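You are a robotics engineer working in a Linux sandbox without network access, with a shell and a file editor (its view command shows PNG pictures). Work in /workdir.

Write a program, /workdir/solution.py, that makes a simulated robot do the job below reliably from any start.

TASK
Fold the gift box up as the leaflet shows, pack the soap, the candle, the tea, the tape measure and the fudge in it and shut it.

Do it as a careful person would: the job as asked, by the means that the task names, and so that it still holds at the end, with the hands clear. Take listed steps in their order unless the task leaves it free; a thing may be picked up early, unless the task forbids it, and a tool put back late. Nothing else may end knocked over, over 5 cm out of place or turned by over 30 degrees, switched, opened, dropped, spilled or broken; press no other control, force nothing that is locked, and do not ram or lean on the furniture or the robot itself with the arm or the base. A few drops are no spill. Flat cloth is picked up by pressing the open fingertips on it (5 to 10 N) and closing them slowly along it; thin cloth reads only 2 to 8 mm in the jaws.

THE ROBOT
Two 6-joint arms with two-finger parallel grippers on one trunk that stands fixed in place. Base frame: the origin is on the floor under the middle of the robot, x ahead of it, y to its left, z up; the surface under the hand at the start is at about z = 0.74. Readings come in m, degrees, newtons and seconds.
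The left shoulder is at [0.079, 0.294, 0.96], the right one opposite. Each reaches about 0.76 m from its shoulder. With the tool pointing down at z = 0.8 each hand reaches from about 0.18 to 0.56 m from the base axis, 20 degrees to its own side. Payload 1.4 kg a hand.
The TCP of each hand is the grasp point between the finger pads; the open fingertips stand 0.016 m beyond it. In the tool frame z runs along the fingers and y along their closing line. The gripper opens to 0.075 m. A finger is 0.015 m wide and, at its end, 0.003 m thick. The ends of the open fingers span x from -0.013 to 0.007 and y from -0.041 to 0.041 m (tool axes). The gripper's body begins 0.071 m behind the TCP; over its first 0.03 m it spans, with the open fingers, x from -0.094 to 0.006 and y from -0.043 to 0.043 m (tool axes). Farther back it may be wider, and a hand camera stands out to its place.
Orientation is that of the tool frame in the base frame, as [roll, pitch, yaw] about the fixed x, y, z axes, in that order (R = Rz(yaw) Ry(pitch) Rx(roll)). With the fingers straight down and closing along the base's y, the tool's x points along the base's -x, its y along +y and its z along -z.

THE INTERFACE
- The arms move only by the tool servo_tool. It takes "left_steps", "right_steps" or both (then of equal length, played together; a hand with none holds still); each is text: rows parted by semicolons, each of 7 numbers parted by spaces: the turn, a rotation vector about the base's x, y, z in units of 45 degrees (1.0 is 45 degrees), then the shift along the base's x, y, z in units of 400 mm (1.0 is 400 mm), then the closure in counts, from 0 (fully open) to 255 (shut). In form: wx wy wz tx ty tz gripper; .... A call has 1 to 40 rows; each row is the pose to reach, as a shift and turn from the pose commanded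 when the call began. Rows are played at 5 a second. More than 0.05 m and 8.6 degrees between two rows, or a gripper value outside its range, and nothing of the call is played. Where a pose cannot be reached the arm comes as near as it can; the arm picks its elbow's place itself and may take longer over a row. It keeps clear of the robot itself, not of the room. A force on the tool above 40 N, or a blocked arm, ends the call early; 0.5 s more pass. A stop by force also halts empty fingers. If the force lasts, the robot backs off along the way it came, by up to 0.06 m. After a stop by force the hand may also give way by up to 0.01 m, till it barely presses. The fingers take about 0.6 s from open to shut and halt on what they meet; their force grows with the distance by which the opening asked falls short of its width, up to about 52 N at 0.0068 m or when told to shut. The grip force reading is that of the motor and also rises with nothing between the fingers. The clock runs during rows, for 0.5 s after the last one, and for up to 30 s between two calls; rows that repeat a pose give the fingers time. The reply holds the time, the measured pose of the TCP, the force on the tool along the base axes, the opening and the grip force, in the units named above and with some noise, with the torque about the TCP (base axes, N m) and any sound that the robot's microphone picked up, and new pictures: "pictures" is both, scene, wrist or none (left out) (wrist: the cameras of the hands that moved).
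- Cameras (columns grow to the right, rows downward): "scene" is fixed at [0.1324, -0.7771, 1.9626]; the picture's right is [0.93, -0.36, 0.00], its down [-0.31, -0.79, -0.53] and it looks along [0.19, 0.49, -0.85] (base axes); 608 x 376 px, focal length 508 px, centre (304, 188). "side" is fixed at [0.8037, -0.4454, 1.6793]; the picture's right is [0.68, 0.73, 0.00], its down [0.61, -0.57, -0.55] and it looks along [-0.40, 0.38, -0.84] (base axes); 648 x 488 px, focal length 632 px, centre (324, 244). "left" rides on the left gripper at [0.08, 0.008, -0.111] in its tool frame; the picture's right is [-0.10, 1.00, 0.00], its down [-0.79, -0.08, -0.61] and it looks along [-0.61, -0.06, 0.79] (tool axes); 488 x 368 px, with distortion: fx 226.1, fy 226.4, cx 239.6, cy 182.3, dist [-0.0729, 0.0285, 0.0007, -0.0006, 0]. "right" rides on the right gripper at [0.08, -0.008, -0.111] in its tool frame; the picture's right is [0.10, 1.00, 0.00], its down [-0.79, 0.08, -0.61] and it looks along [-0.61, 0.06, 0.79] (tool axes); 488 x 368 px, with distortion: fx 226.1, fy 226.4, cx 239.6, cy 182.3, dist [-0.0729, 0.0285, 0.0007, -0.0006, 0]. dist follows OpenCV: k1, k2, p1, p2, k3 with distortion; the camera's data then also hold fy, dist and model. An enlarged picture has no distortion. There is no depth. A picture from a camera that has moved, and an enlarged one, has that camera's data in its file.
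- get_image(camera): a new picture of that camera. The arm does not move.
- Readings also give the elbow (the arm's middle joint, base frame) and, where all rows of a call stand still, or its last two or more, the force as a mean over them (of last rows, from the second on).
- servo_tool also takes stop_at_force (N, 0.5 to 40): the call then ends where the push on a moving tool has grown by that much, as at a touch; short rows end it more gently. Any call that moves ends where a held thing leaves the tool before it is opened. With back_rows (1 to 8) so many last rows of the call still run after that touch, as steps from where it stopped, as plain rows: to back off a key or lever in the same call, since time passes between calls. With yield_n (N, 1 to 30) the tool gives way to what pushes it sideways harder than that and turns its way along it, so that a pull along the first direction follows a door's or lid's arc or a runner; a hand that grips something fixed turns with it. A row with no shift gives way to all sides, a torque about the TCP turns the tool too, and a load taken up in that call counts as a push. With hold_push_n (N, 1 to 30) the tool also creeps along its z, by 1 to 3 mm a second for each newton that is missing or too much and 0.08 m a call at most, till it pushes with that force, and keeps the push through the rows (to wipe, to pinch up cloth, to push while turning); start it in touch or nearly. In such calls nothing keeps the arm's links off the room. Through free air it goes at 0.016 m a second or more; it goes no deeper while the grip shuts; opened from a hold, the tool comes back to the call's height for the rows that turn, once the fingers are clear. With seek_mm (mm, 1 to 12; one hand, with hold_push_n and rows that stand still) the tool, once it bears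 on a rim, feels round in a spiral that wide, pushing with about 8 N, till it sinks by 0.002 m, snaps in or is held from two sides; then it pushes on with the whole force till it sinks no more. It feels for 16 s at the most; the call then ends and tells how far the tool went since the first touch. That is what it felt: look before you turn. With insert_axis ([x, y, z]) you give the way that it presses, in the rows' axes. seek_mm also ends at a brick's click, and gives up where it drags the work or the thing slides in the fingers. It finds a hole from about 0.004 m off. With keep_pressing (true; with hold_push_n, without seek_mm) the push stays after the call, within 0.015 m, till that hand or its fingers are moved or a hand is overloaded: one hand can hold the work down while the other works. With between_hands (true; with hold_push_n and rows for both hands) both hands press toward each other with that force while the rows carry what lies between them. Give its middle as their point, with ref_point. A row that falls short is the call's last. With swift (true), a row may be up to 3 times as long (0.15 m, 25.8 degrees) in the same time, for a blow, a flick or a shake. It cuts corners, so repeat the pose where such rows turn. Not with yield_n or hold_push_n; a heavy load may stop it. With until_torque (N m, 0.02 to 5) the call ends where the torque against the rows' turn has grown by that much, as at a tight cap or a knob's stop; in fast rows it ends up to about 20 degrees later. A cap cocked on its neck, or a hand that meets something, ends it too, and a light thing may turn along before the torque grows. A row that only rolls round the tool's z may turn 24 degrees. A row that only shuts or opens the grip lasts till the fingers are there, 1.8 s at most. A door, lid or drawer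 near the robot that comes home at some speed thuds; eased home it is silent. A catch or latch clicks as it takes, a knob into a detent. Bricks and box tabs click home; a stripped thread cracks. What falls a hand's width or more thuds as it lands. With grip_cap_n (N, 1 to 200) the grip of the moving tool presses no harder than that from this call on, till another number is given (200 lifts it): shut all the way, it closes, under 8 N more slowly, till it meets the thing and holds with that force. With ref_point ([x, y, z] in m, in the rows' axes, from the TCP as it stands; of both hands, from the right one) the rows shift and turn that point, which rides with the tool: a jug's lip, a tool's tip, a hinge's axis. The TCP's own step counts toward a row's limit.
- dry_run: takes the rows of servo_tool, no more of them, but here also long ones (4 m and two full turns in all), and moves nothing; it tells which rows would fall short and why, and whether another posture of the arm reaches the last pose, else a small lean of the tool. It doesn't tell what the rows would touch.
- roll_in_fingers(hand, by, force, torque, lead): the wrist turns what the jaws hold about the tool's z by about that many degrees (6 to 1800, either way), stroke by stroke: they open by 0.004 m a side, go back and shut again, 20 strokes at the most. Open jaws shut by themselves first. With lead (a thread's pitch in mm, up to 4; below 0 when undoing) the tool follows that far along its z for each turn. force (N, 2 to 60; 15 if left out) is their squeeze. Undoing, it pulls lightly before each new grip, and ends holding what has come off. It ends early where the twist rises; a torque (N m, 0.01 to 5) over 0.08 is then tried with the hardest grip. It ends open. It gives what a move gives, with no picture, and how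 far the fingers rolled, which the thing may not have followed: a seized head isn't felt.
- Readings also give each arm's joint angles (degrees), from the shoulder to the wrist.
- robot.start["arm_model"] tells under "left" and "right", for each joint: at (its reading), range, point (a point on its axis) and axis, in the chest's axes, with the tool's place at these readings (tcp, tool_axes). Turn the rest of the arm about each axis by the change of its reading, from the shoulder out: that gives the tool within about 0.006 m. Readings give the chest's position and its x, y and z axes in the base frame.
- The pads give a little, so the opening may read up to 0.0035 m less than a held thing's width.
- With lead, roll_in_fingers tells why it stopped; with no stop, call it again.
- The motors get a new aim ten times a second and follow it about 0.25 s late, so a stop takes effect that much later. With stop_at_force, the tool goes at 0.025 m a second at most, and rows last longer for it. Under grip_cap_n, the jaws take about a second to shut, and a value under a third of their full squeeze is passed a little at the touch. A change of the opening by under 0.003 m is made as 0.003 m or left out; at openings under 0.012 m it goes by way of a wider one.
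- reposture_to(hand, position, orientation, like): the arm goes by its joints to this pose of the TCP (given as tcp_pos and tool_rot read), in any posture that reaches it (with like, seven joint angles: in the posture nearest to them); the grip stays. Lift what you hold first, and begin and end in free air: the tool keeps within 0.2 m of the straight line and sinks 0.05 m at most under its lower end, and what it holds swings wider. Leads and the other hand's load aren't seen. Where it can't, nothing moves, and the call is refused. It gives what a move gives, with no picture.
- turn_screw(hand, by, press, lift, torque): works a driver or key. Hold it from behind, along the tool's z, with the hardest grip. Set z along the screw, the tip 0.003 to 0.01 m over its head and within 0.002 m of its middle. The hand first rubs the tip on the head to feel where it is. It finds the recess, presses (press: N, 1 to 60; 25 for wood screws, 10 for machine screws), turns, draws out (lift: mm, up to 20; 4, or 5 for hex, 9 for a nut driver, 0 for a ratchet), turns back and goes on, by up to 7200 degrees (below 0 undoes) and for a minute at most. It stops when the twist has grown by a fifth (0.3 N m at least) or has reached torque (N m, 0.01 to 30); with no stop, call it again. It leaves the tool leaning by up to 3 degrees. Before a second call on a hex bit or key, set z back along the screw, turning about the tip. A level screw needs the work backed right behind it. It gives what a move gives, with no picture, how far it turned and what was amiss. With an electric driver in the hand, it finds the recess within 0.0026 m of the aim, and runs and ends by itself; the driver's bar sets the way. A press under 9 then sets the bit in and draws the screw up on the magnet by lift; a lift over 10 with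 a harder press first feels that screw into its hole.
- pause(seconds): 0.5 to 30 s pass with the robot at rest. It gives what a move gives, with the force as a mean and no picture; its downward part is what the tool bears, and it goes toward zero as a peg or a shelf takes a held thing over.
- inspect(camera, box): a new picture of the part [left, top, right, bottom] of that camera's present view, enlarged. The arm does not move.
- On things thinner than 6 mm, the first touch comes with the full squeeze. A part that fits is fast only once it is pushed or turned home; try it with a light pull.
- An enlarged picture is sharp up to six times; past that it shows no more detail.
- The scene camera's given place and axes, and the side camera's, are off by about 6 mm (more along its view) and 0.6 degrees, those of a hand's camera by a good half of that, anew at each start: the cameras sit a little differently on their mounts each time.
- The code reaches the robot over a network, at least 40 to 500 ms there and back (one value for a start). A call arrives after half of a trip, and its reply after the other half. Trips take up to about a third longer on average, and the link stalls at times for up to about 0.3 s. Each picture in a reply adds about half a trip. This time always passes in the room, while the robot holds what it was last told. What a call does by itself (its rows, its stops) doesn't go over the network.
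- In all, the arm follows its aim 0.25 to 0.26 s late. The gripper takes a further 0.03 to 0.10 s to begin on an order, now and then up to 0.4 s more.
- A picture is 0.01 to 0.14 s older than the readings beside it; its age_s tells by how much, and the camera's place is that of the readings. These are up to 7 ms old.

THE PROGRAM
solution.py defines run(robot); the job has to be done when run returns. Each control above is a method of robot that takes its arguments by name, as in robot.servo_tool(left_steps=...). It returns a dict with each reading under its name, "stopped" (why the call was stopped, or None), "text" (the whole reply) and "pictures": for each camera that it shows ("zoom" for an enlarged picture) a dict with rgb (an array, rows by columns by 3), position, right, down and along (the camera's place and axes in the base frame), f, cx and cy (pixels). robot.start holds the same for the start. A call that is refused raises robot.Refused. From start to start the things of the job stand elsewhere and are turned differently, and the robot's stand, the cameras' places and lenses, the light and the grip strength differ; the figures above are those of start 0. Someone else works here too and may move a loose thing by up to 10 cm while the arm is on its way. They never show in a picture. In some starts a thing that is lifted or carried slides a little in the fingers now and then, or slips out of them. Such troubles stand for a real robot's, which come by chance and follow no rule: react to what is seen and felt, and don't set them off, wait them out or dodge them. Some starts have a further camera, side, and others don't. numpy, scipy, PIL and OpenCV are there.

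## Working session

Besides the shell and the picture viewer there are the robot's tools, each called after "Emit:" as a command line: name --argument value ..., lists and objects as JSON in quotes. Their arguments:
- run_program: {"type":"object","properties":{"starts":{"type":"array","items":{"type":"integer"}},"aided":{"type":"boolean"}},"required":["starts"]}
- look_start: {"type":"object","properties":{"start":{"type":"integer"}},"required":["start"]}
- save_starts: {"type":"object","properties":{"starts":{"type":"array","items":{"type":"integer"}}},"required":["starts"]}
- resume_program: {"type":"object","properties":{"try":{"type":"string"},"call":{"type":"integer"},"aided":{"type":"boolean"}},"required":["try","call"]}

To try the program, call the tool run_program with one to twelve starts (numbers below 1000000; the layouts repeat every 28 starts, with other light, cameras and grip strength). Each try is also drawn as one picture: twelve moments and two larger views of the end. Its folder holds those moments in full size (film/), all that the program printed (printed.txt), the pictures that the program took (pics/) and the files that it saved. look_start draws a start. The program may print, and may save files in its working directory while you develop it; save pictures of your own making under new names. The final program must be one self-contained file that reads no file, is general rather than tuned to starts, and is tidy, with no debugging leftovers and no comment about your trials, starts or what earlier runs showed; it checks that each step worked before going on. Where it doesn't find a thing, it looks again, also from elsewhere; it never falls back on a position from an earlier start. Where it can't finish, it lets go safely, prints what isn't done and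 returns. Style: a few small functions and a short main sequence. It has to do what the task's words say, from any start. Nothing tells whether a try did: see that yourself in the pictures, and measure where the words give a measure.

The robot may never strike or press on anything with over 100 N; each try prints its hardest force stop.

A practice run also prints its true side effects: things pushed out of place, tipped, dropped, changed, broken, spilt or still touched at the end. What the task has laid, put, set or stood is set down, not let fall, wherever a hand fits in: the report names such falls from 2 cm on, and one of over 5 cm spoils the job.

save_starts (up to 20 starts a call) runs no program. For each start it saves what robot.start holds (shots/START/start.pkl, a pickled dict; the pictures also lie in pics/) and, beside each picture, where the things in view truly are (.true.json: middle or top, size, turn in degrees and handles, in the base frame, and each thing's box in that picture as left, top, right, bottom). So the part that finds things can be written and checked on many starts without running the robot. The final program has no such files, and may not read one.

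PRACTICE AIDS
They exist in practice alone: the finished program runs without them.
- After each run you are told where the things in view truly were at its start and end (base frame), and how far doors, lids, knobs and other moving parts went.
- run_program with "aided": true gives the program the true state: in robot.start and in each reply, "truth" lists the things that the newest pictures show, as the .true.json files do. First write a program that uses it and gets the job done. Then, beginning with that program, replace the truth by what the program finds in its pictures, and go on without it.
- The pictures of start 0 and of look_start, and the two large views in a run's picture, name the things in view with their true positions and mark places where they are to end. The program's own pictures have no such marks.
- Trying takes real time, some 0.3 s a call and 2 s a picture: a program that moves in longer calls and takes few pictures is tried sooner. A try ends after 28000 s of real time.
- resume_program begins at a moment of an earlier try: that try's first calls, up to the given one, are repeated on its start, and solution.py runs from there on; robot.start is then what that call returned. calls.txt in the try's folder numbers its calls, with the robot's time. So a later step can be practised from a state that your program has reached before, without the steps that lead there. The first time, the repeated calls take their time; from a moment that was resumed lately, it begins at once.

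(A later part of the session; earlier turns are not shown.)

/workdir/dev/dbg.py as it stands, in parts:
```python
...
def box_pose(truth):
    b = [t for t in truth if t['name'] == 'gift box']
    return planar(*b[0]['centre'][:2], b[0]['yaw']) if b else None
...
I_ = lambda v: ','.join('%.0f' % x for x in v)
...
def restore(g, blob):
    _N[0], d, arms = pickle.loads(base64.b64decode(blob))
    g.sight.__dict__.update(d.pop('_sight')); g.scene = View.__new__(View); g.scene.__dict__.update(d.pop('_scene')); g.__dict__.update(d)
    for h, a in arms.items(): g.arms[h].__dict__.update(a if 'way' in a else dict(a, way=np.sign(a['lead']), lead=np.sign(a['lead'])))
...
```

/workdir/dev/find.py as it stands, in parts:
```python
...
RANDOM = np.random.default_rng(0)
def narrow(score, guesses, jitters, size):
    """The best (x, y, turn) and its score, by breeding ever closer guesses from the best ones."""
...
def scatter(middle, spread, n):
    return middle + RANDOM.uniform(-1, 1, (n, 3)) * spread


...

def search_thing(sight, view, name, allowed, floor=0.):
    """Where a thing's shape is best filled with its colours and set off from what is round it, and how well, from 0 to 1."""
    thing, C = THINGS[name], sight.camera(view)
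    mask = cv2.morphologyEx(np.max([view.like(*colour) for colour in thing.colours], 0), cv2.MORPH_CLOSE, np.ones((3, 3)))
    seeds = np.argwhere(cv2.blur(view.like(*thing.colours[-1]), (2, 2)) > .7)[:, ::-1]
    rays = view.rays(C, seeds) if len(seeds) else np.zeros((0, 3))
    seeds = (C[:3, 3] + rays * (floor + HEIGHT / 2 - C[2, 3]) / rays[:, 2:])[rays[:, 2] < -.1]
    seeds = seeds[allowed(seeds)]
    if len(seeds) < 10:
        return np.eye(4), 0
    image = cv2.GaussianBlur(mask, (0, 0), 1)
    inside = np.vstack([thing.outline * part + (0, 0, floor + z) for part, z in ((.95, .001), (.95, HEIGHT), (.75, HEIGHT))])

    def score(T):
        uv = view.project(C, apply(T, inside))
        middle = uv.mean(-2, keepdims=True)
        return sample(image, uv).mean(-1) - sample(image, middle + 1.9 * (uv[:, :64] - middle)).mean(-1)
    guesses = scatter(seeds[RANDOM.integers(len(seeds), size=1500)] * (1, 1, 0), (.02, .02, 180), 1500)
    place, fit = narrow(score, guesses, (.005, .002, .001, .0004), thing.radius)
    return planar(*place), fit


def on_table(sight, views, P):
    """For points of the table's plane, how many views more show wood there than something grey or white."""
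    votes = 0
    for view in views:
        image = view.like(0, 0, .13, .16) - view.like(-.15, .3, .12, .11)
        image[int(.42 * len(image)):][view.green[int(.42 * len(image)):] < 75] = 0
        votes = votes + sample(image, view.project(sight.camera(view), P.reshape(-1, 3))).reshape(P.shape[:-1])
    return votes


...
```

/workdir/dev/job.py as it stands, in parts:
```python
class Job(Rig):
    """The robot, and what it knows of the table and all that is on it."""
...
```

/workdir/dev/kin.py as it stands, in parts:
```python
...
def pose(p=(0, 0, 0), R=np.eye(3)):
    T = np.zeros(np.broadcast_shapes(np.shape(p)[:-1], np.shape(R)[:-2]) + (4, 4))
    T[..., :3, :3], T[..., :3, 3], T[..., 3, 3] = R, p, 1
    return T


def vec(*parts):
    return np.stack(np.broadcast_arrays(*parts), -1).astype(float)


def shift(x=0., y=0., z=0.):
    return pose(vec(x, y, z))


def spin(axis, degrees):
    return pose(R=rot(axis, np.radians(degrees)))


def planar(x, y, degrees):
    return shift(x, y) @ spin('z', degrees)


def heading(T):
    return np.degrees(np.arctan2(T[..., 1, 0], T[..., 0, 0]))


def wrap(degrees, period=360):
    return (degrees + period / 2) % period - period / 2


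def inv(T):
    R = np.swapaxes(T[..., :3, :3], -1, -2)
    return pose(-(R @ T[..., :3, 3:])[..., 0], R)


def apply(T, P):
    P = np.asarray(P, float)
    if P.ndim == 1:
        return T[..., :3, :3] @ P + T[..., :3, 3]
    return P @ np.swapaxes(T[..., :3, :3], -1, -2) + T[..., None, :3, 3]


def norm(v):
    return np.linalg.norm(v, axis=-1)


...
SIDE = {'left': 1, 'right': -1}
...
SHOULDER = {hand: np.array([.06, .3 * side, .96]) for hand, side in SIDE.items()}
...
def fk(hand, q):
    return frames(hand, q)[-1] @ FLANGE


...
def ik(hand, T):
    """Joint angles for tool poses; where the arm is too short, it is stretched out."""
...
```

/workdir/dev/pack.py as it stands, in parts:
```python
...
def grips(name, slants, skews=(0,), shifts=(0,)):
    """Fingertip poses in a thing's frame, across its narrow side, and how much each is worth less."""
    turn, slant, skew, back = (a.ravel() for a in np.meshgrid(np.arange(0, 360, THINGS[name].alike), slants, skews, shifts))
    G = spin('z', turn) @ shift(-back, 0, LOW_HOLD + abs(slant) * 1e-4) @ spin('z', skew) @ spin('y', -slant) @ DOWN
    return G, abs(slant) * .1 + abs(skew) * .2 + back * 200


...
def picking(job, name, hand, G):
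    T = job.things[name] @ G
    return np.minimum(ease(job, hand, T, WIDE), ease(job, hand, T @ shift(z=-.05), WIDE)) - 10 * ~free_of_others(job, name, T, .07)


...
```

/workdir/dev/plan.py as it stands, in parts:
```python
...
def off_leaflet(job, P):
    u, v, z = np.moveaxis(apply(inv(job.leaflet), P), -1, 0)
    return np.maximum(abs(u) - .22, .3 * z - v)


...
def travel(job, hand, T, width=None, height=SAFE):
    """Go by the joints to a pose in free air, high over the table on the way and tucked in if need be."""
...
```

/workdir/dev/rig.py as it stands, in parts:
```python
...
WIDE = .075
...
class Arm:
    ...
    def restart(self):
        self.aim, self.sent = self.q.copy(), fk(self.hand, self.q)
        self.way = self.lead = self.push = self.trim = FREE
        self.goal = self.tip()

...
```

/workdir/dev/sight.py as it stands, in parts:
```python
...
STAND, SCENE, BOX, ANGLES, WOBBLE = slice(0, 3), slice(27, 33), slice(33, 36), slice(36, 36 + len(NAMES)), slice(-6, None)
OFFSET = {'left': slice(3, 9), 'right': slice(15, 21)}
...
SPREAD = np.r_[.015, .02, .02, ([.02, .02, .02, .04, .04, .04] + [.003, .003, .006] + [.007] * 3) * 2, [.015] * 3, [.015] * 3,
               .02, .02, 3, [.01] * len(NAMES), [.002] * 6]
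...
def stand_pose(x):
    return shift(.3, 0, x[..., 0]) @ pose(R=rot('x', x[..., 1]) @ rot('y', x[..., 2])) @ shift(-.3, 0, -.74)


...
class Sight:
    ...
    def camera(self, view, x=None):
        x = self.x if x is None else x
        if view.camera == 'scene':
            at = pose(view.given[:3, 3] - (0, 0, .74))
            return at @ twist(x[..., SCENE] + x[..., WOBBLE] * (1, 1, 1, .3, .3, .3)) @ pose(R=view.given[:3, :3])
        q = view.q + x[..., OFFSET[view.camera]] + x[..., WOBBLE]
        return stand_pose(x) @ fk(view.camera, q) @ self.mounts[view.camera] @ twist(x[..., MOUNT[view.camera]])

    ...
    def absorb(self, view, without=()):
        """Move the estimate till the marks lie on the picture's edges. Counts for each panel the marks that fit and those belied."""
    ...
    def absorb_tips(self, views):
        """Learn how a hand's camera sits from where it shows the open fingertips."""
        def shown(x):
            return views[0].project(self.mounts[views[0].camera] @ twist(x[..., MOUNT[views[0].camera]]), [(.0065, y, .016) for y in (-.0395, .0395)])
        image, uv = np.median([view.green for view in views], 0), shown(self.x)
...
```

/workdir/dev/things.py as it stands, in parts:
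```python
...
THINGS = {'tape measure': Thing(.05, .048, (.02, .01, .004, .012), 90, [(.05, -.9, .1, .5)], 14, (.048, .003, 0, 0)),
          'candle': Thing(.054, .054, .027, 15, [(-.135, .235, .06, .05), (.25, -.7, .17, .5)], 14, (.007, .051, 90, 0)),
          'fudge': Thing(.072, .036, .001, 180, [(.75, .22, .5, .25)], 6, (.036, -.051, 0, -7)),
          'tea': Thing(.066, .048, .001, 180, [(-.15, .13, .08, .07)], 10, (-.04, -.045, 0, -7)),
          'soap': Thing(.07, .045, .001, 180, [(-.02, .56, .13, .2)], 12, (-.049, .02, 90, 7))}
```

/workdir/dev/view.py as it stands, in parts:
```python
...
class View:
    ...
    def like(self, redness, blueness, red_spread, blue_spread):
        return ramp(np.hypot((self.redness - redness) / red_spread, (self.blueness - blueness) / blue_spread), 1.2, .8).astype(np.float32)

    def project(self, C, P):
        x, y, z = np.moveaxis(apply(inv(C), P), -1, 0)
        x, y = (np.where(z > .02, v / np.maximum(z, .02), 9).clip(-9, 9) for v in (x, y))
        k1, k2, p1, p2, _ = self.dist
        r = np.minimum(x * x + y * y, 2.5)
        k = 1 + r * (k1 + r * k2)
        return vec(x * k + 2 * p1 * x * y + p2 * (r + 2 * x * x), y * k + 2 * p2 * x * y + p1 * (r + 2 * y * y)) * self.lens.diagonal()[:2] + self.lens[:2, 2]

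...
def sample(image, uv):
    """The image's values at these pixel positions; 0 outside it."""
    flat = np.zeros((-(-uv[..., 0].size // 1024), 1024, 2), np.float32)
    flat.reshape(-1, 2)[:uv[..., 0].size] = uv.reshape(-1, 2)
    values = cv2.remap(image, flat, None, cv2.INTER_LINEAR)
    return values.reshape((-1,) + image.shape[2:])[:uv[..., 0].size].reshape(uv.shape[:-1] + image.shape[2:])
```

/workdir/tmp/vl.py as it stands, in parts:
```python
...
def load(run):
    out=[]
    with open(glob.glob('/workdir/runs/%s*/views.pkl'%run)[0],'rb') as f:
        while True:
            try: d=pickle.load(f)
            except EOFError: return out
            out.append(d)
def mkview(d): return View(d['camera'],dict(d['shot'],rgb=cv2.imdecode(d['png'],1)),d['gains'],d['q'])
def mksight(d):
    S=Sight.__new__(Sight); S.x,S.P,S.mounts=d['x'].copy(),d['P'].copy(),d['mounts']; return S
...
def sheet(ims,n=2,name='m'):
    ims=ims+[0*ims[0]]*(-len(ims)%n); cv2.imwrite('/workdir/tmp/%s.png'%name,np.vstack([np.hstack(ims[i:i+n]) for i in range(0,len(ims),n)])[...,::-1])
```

```bash
cd /workdir; cat > tmp/t1.py <<'E'
exec(open('/workdir/tmp/vl.py').read())
V=load('067_start2'); d=V[-1]
class R:
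    start=pickle.load(open('shots/2/start.pkl','rb'))
    def servo_tool(s,**k):
        for h in SIDE:
            if h+'_steps' in k:
                T0=g.arms[h].sent
                for i,x in enumerate(np.array([x.split() for x in k[h+'_steps'].split(';')],float)):
                    T=pose(T0[:3,3]+.4*x[3:6],Rotation.from_rotvec(x[:3]*np.pi/4).as_matrix()@T0[:3,:3]); print(i+1,h,np.degrees(ik(h,T)).round(),T[:3,3].round(3))
        return dict(s.start,text='',stopped=None)
g=Job(R()); restore(g,base64.b64encode(open('runs/067_start2/cp_survey.pkl','rb').read()))
for h,a in g.arms.items(): a.q=d['rawq'][h]; a.restart()
D=g.box@inv(box_pose(d['truth']))
g.things={x['name']: D @ planar(*x['centre'][:2], x['yaw']) for x in d['truth'] if x['name'] in THINGS}
for name in ['fudge','tea']:
    G, cost = grips(name, (-10, 0, 10, 20, 30, 40, 48), (-25, 0, 25), (0, .012))
    sc = {hand: np.minimum(picking(g, name, hand, G), 12) - cost for hand in SIDE}
    hand = max(sc, key=lambda h: sc[h].max()); print(name,hand,sc[hand].max())
    if sc[hand].max()>-5: travel(g, hand, g.things[name] @ G[sc[hand].argmax()] @ shift(z=-.08), WIDE)
E
python3 tmp/t1.py
```

```text
fudge left -3.441898248832083
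1 left [  -2.   47.  -20.  -27.    0. -102.] [0.531 0.331 0.844]
2 left [ -5.  51. -25. -25.   0. -97.] [0.534 0.303 0.833]
3 left [ -8.  53. -29. -24.  -1. -91.] [0.538 0.274 0.829]
4 left [-11.  56. -33. -22.  -1. -86.] [0.54  0.248 0.826]
5 left [-14.  59. -37. -21.  -1. -80.] [0.539 0.22  0.823]
6 left [-17.  60. -41. -19.  -1. -75.] [0.54  0.192 0.831]
7 left [-20.  62. -45. -18.  -1. -70.] [0.535 0.164 0.827]
8 left [-24.  65. -49. -16.  -1. -64.] [0.528 0.136 0.823]
9 left [-27.  66. -53. -15.  -1. -59.] [0.522 0.107 0.831]
10 left [-30.  68. -57. -14.  -1. -54.] [0.511 0.08  0.827]
11 left [-33.  71. -61. -12.  -1. -48.] [0.498 0.053 0.822]
12 left [-36.  72. -65. -11.  -1. -43.] [0.485 0.025 0.83 ]
13 left [-39.  74. -69.  -9.  -1. -38.] [0.467 0.    0.825]
14 left [-42.  76. -73.  -8.  -1. -32.] [ 0.451 -0.026  0.832]
15 left [-45.  77. -75.  -7.  -1. -27.] [ 0.43  -0.049  0.827]
16 left [-45.  78. -71. -10.  -1. -27.] [ 0.424 -0.043  0.803]
17 left [-45.  83. -75.  -7.  -1. -27.] [ 0.418 -0.037  0.779]
tea left 12.0
1 left [-45.  74. -68. -12.  -1. -27.] [ 0.429 -0.048  0.819]
2 left [-45.  73. -75.  -9.  -1. -27.] [ 0.44  -0.059  0.86 ]
3 left [-42.  71. -69. -11.  -0. -24.] [ 0.454 -0.035  0.858]
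4 left [-39.  72. -71. -10.   0. -22.] [ 0.469 -0.01   0.857]
5 left [-36.  70. -67. -11.   0. -19.] [0.479 0.01  0.853]
6 left [-34.  70. -67. -11.   0. -16.] [0.488 0.03  0.849]
7 left [-31.  68. -63. -12.   1. -14.] [0.497 0.05  0.851]
8 left [-28.  68. -62. -13.   1. -11.] [0.506 0.07  0.853]
9 left [-26.  67. -59. -14.   1.  -8.] [0.511 0.091 0.849]
10 left [-23.  66. -58. -14.   1.  -6.] [0.517 0.112 0.846]
11 left [-20.  65. -55. -15.   1.  -3.] [0.522 0.132 0.847]
12 left [-18.  64. -54. -16.   1.  -0.] [0.526 0.153 0.849]
13 left [-15.  63. -51. -17.   1.   2.] [0.528 0.174 0.846]
14 left [-12.  63. -49. -17.   1.   5.] [0.529 0.195 0.842]
15 left [-10.  61. -47. -18.   1.   8.] [0.53  0.215 0.843]
16 left [ -7.  60. -45. -19.   1.  10.] [0.531 0.236 0.845]
17 left [ -4.  58. -43. -20.   1.  13.] [0.53  0.256 0.847]
18 left [ -2.  57. -41. -21.   1.  15.] [0.529 0.276 0.848]
19 left [  1.  56. -38. -22.   1.  18.] [0.524 0.296 0.844]
20 left [  4.  56. -36. -22.   1.  21.] [0.52  0.315 0.84 ]
21 left [  6.  54. -34. -23.   1.  23.] [0.515 0.334 0.842]
22 left [  9.  53. -32. -24.   1.  26.] [0.51  0.353 0.843]
23 left [ 11.  52. -30. -25.   1.  29.] [0.504 0.372 0.844]
24 left [ 14.  51. -28. -25.   1.  31.] [0.498 0.39  0.846]
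25 left [ 17.  49. -25. -26.   1.  34.] [0.49  0.407 0.847]
26 left [ 19.  48. -24. -27.   1.  37.] [0.482 0.425 0.848]
27 left [ 22.  47. -21. -28.   1.  39.] [0.472 0.441 0.849]
28 left [ 25.  45. -19. -28.   1.  42.] [0.463 0.458 0.85 ]
29 left [ 25.  45. -19. -28.   1.  42.] [0.463 0.458 0.85 ]
```

```bash
cd /workdir; cat > tmp/t2.py <<'E'
exec(open('/workdir/tmp/vl.py').read())
ims=[]
for run in ('067_start8','067_start5','067_start12','066_start12'):
    V=load(run)
    hv=[int(l.split()[-1]) for l in open(glob.glob('runs/%s/out.txt'%run)[0]) if l.startswith('hover')]
    for d in V:
        if d['n'] in hv:
            im=cv2.imdecode(d['png'],1)
            ims.append(cv2.resize(im[20:200,124:364],None,fx=1.3,fy=1.3,interpolation=cv2.INTER_CUBIC))
print(len(ims)); sheet(ims,5)
E
python3 tmp/t2.py
```

```text
20
```

View /workdir/tmp/m.png

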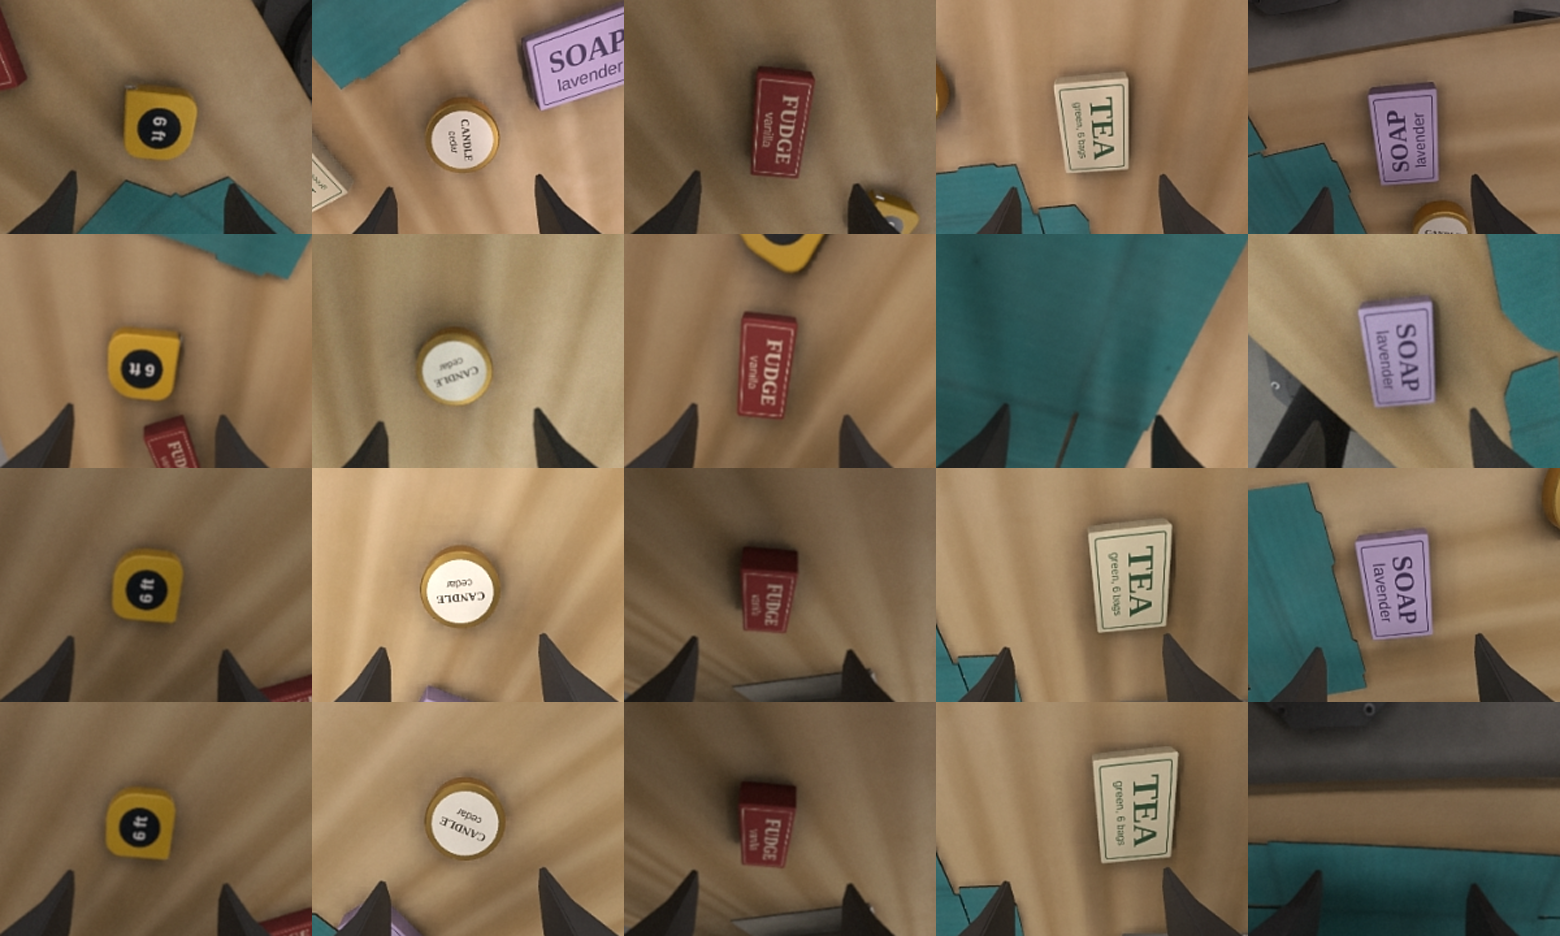

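```bash
cd /workdir; ls runs/065_start28; head -c 1500 tmp/v3.py; cat > tmp/t3.py <<'E'
exec(open('/workdir/tmp/vl.py').read())
import collections
S=collections.defaultdict(list)
for run in ('067_start8','067_start5','067_start12','066_start12','067_start2','066_start5','066_start8','066_start2'):
    try: V=load(run)
    except Exception as e: print(run,e); continue
    if len(V)<20: continue
    x=V[-1]['x']; sight=mksight(V[-1]); sight.x[WOBBLE]=0
    D=planar(*V[min(20,len(V)-1)]['x'][BOX])@inv(box_pose(V[19]['truth']))
    for d in V[:25]:
        v=mkview(d); C=sight.camera(v)
        for t in d['truth']:
            if t['name'] in THINGS:
                th=THINGS[t['name']]; T=D@planar(*t['centre'][:2],t['yaw'])
                P=apply(T,np.vstack([th.outline*k+(0,0,.02) for k in ((.72,) if t['name'][:2]=='ta' else (.6,.4))]))
                uv=v.project(C,P)
                if (uv>0).all() and (uv<v.size-1).all() and (v.camera=='scene' or uv[:,1].max()<150):
                    g=sample(v.green,uv); k=g>=np.median(g) if t['name']!='fudge' else g<=np.median(g)
                    S[t['name'],run,v.camera].append([np.median(sample(v.redness,uv)[k]),np.median(sample(v.blueness,uv)[k]),np.median(g[k])/np.median(v.green)])
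for n in THINGS:
    print(n,' '.join('%s%s(%s)'%(k[1][9:],k[2][0],','.join('%.2f'%a for a in np.median(s,0))) for k,s in S.items() if k[0]==n))
E
python3 tmp/t3.py
```

```text
calls.txt
film
film.png
out.txt
pics
printed.txt
solution.py
survey.pkl
import sys; sys.path.insert(0,'tmp')
from v1 import *
for f in ('things','find'): exec(open(f'/workdir/dev/{f}.py').read())
ims=[]
for s in range(28,36):
    st,V=pickle.load(open(f'runs/065_start{s}/survey.pkl','rb'))
    p=V[3][0]['pictures']['scene']; t0=time.time()
    S=Sight(st); sv=View('scene',p,white_balance(p['rgb']))
    S.x[BOX]=(.45,0,0); S.x[BOX],sc=search_box(S,sv,(.3,.4,180))
    views=[View(h,V[k][0]['pictures'][h],white_balance(V[1][0]['pictures'][h]['rgb']),V[k][1][h]) for k in (1,0,2) for h in SIDE]
    for v in [sv]+views[:4]:
        S.x,S.P,_,_=S.refine(v); S.x[WOBBLE]=0; S.P[WOBBLE]=0; S.P[:,WOBBLE]=0; S.P[WOBBLE,WOBBLE]=np.diag(SPREAD[WOBBLE]**2)
    tb=[t for t in st['truth'] if t['name']=='gift box'][0]; D=planar(*S.x[BOX])@inv(planar(*tb['centre'][:2],tb['yaw']))
    t1=time.time(); edge,ends=find_table(S,views); L,fit=find_leaflet(S,views[:4],edge); t2=time.time()
    print(s,'box %.2f edge %.3f'%(sc,edge),np.array(ends),'leaflet',L[:2,3],'%.0f %.2f'%(heading(L),fit),'%.1f %.1f'%(t1-t0,t2-t1))
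    allowed=lambda P:(P[:,0]>edge-.02)&(P[:,0]<edge+.7)&(P[:,1]>ends[0]-.02)&(P[:,1]<ends[1]+.02)
    for t in st['truth']:
        if t['name'].startswith('gift'): continue
        T=D@planar(*t['centre'][:2],t['yaw']); out=[]; t0=time.time()
        for v in [sv]+views:
            F,fit=search_thing(S,v,t['name'],allowed); E=inv(T)@F
            out.append('%.2f(%3.0f,%3.0f)'%(fit,norm(E[:2,3])*1000,wrap(heading(E),THINGS[t['name']].alike)) if fit>0.05 eltape measure 8r(0.05,-0.75,1.29) 8s(0.04,-0.56,1.25) 5r(0.06,-0.87,1.19) 5s(0.04,-0.52,1.26) 12r(0.05,-0.86,1.19) 12s(0.03,-0.62,1.26) 12l(0.03,-0.40,1.72) 12r(0.05,-0.89,1.18) 12s(0.03,-0.62,1.26) 2r(0.05,-0.87,1.28) 2s(0.05,-0.67,1.12) 2l(0.03,-0.38,1.16) 5r(0.06,-0.82,1.27) 5s(0.04,-0.52,1.26)
candle 8l(-0.14,0.24,1.67) 8s(-0.14,0.23,1.93) 8r(-0.15,0.25,2.00) 5l(-0.13,0.24,1.71) 5s(-0.14,0.23,1.82) 12l(-0.14,0.25,1.77) 12s(-0.22,0.26,2.01) 12l(-0.14,0.25,1.76) 12s(-0.22,0.26,2.01) 2l(-0.14,0.24,1.88) 2s(-0.15,0.24,1.86) 2r(-0.15,0.24,1.97) 5l(-0.13,0.24,1.59) 5s(-0.14,0.23,1.82)
fudge 8r(0.55,0.22,0.53) 8s(0.56,0.20,0.51) 8l(0.50,0.21,0.64) 5r(0.54,0.20,0.47) 5s(0.46,0.22,0.57) 12r(0.51,0.22,0.55) 12s(0.64,0.14,0.47) 12r(0.53,0.22,0.54) 12s(0.64,0.14,0.47) 2r(0.51,0.21,0.54) 2s(0.49,0.20,0.47) 2l(0.42,0.19,0.56) 5r(0.59,0.22,0.45) 5s(0.46,0.22,0.57)
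tea 8l(-0.13,0.14,1.50) 8r(-0.15,0.15,1.64) 8s(-0.13,0.14,1.73) 5l(-0.13,0.14,1.43) 5s(-0.14,0.14,1.54) 5r(-0.14,0.14,1.62) 12l(-0.13,0.14,1.59) 12s(-0.15,0.16,1.72) 12l(-0.13,0.14,1.61) 12s(-0.15,0.16,1.72) 2l(-0.13,0.15,1.72) 2s(-0.14,0.16,1.61) 2r(-0.14,0.16,1.78) 5l(-0.13,0.13,1.40) 5s(-0.14,0.14,1.54)
soap 8l(-0.06,0.50,1.25) 8s(-0.06,0.48,1.35) 8r(-0.07,0.51,1.31) 5l(-0.05,0.51,1.24) 5r(-0.07,0.50,1.38) 5s(-0.07,0.49,1.38) 12l(-0.06,0.50,1.23) 12s(-0.07,0.50,1.41) 12l(-0.06,0.50,1.19) 12s(-0.07,0.50,1.41) 2l(-0.05,0.51,1.31) 2s(-0.06,0.51,1.23) 2r(-0.06,0.50,1.32) 5l(-0.05,0.50,1.18) 5r(-0.07,0.50,1.38) 5s(-0.07,0.49,1.38)
```

```bash
cd /workdir; cat > dev/things.py <<'E'


# ---------------------------------------------------------------- the things to pack

HEIGHT = .02


class Thing:
    """Size, corner radii, turn of symmetry, the top's colour against the wood's, grip force, and the place in the box with the hand's lean there."""

    def __init__(self, length, width, corners, alike, colour, squeeze, slot, border=0.):
        self.length, self.width, self.corners, self.alike = length, width, np.broadcast_to(corners, 4), alike
        self.colour, self.squeeze, self.slot, self.border = colour, squeeze, slot, border
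        self.radius = norm(self.outline()).max()

    def outline(self, grown=0., z=0.):
        """Evenly spaced points round the thing, so far outside it."""
        arcs = [shift(x * (self.length / 2 - r), y * (self.width / 2 - r)) @ spin('z', 90 * k + np.arange(0, 91, 30)) @ shift(r)
                for k, ((x, y), r) in enumerate(zip(((1, 1), (-1, 1), (-1, -1), (1, -1)), self.corners))]
        P = np.concatenate(arcs + arcs[:1])[:17, :2, 3]
        run = np.r_[0, np.cumsum(norm(np.diff(P, axis=0)))]
        return vec(*(np.interp(np.linspace(0, run[-1], 32, endpoint=False), run, c) * (1 + 2 * grown / size) for c, size in zip(P.T, (self.length, self.width))), z)


THINGS = {'tape measure': Thing(.05, .048, (.02, .01, .004, .012), 90, (.04, -.85, .1, .5), 14, (.048, .003, 0, 0)),
          'candle': Thing(.054, .054, .027, 15, (-.15, .26, .09, .075), 14, (.007, .051, 90, 0), border=.004),
          'fudge': Thing(.072, .036, .001, 180, (.7, .22, .45, .25), 6, (.036, -.051, 0, -7)),
          'tea': Thing(.066, .048, .001, 180, (-.15, .14, .085, .07), 10, (-.04, -.045, 0, -7)),
          'soap': Thing(.07, .045, .001, 180, (-.04, .55, .13, .18), 12, (-.049, .02, 90, 7))}
E
python3 - <<'E'
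s=open('/workdir/dev/find.py').read()
a=s.index('def search_thing'); b=s.index('def on_table')
s=s[:a]+'''def search_thing(sight, views, name, places):
    """Near which of a 4 mm grid's places a thing's top is best filled with its colour and set off from what is round it, and how well (up to 1)."""
    thing, floor = THINGS[name], np.nanmax(places[..., 2])
    shots = [(view, sight.camera(view), cv2.GaussianBlur(cv2.morphologyEx(view.like(*thing.colour), cv2.MORPH_CLOSE, np.ones((3, 3))), (0, 0), .8)) for view in views]
    seen = sum(sample(mask, view.project(C, np.nan_to_num(places) + (0, 0, HEIGHT))) for view, C, mask in shots)
    blobs = np.where(np.isnan(places[..., 2]), -9, cv2.blur(seen, (9, 9)) - 1.3 * cv2.blur(seen, (23, 23)))
    seeds = places.reshape(-1, 3)[np.argsort(-blobs.ravel())[RANDOM.integers(100, size=600)]] * (1, 1, 0)
    rings = np.vstack([thing.outline(grown - thing.border, floor + z) for grown, z in ((-.002, HEIGHT), (-.006, HEIGHT), (.002, HEIGHT), (.007, HEIGHT), (.002, 0), (.007, 0))])

    def scores(T):
        shades = np.array([sample(mask, view.project(C, apply(T, rings))) for view, C, mask in shots])
        return (shades[..., :64] - np.minimum(shades[..., 64:128], shades[..., 128:])).mean(-1)
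    place, _ = narrow(lambda T: scores(T).clip(0).sum(0), scatter(seeds, (.005, .005, 180), 600), (.004, .0015, .0005), thing.radius)
    return planar(*place), scores(planar(*place)).max()


'''+s[b:]
open('/workdir/dev/find.py','w').write(s)
E
cat > tmp/t4.py <<'E'
exec(open('/workdir/tmp/vl.py').read())
def places(job, near=None, reach=.15):
    P = vec(*np.meshgrid(job.edge + np.arange(-.02, .65, .004), np.arange(job.ends[0], job.ends[1], .004)), 0) if near is None else vec(*np.meshgrid(*(c + np.arange(-reach, reach, .004) for c in near[:2])), 0)
    P[(off_leaflet(job, P) < .02)|(P[...,0]<job.edge-.02), 2] = np.nan
    return P
class J: pass
for run in ('067_start8','067_start5','067_start12','067_start2','066_start5'):
    V=load(run); j=J(); j.__dict__.update(pickle.load(open('runs/%s/cp_survey.pkl'%run,'rb'))[1])
    sight=mksight(V[20]); sight.x[WOBBLE]=0
    D=j.box@inv(box_pose(V[19]['truth'])); views=[mkview(d) for d in V[:7]]
    tr={t['name']:t for d in V[:7] for t in d['truth']}
    hv={l[6:].rsplit(' ',1)[0]:int(l.split()[-1]) for l in open('runs/%s/out.txt'%run) if l.startswith('hover')}
    for n in THINGS:
        t=tr[n]; T=D@planar(*t['centre'][:2],t['yaw']); t0=time.time()
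        F,fit=search_thing(sight,views,n,places(j)); E=inv(T)@F; s='%s %-12s %.2f (%s; %3.0f) %.1fs'%(run,n,fit,I_(E[:2,3]*1000),wrap(heading(E),THINGS[n].alike),time.time()-t0)
        for d in V[20:]:
            if d['n']==hv.get(n):
                t=[t for t in d['truth'] if t['name']==n]
                if t: T=D@planar(*t[0]['centre'][:2],t[0]['yaw'])
                t0=time.time(); F,fit=search_thing(sight,[mkview(d)],n,places(j,T[:2,3]+.03)); E=inv(T)@F; s+='   hover %.2f (%s; %3.0f) %.1fs'%(fit,I_(E[:2,3]*1000),wrap(heading(E),THINGS[n].alike),time.time()-t0)
        print(s)
E
python3 tmp/t4.py
```

```text
067_start8 tape measure 0.93 (-2,4;   1) 0.4s   hover 0.98 (-3,2;   1) 0.1s
067_start8 candle       0.74 (3,-2;  -7) 0.3s   hover 0.90 (2,-2;  -6) 0.1s
067_start8 fudge        0.92 (-1,5;  -0) 0.3s   hover 0.97 (-5,3;  -1) 0.1s
067_start8 tea          0.88 (-1,2;  -2) 0.3s   hover 0.99 (-4,3;  -1) 0.1s
067_start8 soap         0.86 (-2,-2;  -2) 0.3s   hover 0.99 (-1,-3;  -1) 0.1s
067_start5 tape measure 0.92 (4,2;  -0) 0.2s   hover 0.98 (2,2;   0) 0.0s
067_start5 candle       0.72 (4,-1;  -7) 0.2s   hover 0.85 (2,-1;  -4) 0.0s
067_start5 fudge        0.89 (-0,-4;   0) 0.2s   hover 0.97 (0,-5;  -0) 0.1s
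067_start5 tea          0.77 (2,2;  -1) 0.3s   hover 0.68 (2,2;  -1) 0.0s
067_start5 soap         0.92 (-1,-0;  -0) 0.2s   hover 0.99 (-2,3;  -0) 0.0s
067_start12 tape measure 0.89 (2,-1;   1) 0.3s   hover 0.99 (3,-3;  -1) 0.0s
067_start12 candle       0.79 (1,-2;   3) 0.2s   hover 0.94 (2,-2;   5) 0.0s
067_start12 fudge        0.86 (1,2;   0) 0.2s   hover 0.93 (-4,-3;   1) 0.0s
067_start12 tea          0.87 (-1,0;   2) 0.2s   hover 0.99 (-5,-1;   0) 0.0s
067_start12 soap         0.93 (-2,-0;   0) 0.2s   hover 0.99 (-3,0;   1) 0.0s
067_start2 tape measure 0.93 (0,-3;   4) 0.2s   hover 0.95 (1,0;   6) 0.0s
067_start2 candle       0.75 (-2,-1;   2) 0.2s   hover 0.90 (1,-1;   4) 0.0s
067_start2 fudge        0.84 (2,0;   2) 0.2s
067_start2 tea          0.91 (2,0;   1) 0.2s
067_start2 soap         0.92 (-2,1;  -0) 0.2s
066_start5 tape measure 0.91 (4,1;  -2) 0.2s   hover 0.60 (1,2;  -3) 0.0s
066_start5 candle       0.71 (2,-0;   0) 0.2s   hover 0.82 (2,1;   5) 0.0s
066_start5 fudge        0.88 (-0,-4;   0) 0.3s   hover 0.98 (1,-5;  -1) 0.0s
066_start5 tea          0.79 (3,-1;  -2) 0.2s   hover 0.64 (8,0;  -3) 0.0s
066_start5 soap         0.00 (-514,-121;  34) 0.2s   hover 0.00 (-104,-43;   3) 0.0s
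```

```bash
cd /workdir; cat > tmp/t5.py <<'E'
exec(open('/workdir/tmp/vl.py').read())
src=open('dev/sight.py').read()
for run in ('067_start8','067_start5','067_start12'):
  V=load(run); views=[mkview(d) for d in V]
  nt=open('runs/%s/out.txt'%run).read().count('touch left')+open('runs/%s/out.txt'%run).read().count('touch right')
  for tx in ('.0065','.0047'):
    ns=dict(globals(),log=lambda *a:print('     ',*a) if tx=='.0047' else 0); exec(src.replace('(.0065, y','(%s, y'%tx),ns)
    S=ns['Sight'].__new__(ns['Sight']); S.x,S.P,S.mounts=np.zeros(len(SPREAD)),np.diag(SPREAD**2),V[0]['mounts']
    S.x[BOX]=V[7]['x'][BOX]
    for v in [views[6]]+views[:4]: S.absorb(v)
    for h,ks in (('left',range(7,13)),('right',range(13,19))):
        for k in ks: S.absorb(views[k])
        S.absorb_tips([v for v in views[:19] if v.camera==h])
    S.absorb(views[19]); out=[]
    for v in views[-nt:]:
        T=stand_pose(S.x)@fk(v.camera,v.q+S.x[OFFSET[v.camera]]); lo=apply(T,[(x,0,.016) for x in (-.002,.005)])[:,2].min()
        out.append('%s r%.2f %.1f'%(v.camera[0],norm(T[:2,3]-SHOULDER[v.camera][:2]),lo*1000-3))
    print(run,tx,out)
E
python3 tmp/t5.py
```

```text
067_start8 .0065 ['l r0.32 1.5', 'l r0.63 3.1', 'r r0.34 -0.6', 'r r0.60 1.9']
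        tips [-0.8351 -2.     -0.1921 -1.8   ] 4.994409730142487
        tips [-0.197  -1.      1.5611 -0.2   ] 3.9932762356108547
067_start8 .0047 ['l r0.32 0.1', 'l r0.63 2.1', 'r r0.34 -1.2', 'r r0.60 0.9']
067_start5 .0065 ['l r0.51 1.8', 'l r0.63 3.4', 'r r0.37 1.5', 'r r0.62 2.6']
        tips [ 0.2844  0.2     1.3074 -0.2   ] 0.7435289968883464
        tips [-2.7978  0.2    -0.2359  0.2   ] 9.30471458731633
067_start5 .0047 ['l r0.51 1.1', 'l r0.63 2.9', 'r r0.37 0.5', 'r r0.62 2.0']
067_start12 .0065 ['l r0.28 0.9', 'l r0.57 1.1', 'r r0.29 1.0', 'r r0.61 4.9']
        tips [-1.3175 -0.8     0.7441 -0.8   ] 5.1121553946192515
        tips [-4.7762  1.8    -1.4741  2.6   ] 17.927674525940667
067_start12 .0047 ['l r0.28 -0.1', 'l r0.57 0.5', 'r r0.29 -0.1', 'r r0.61 4.2']
```

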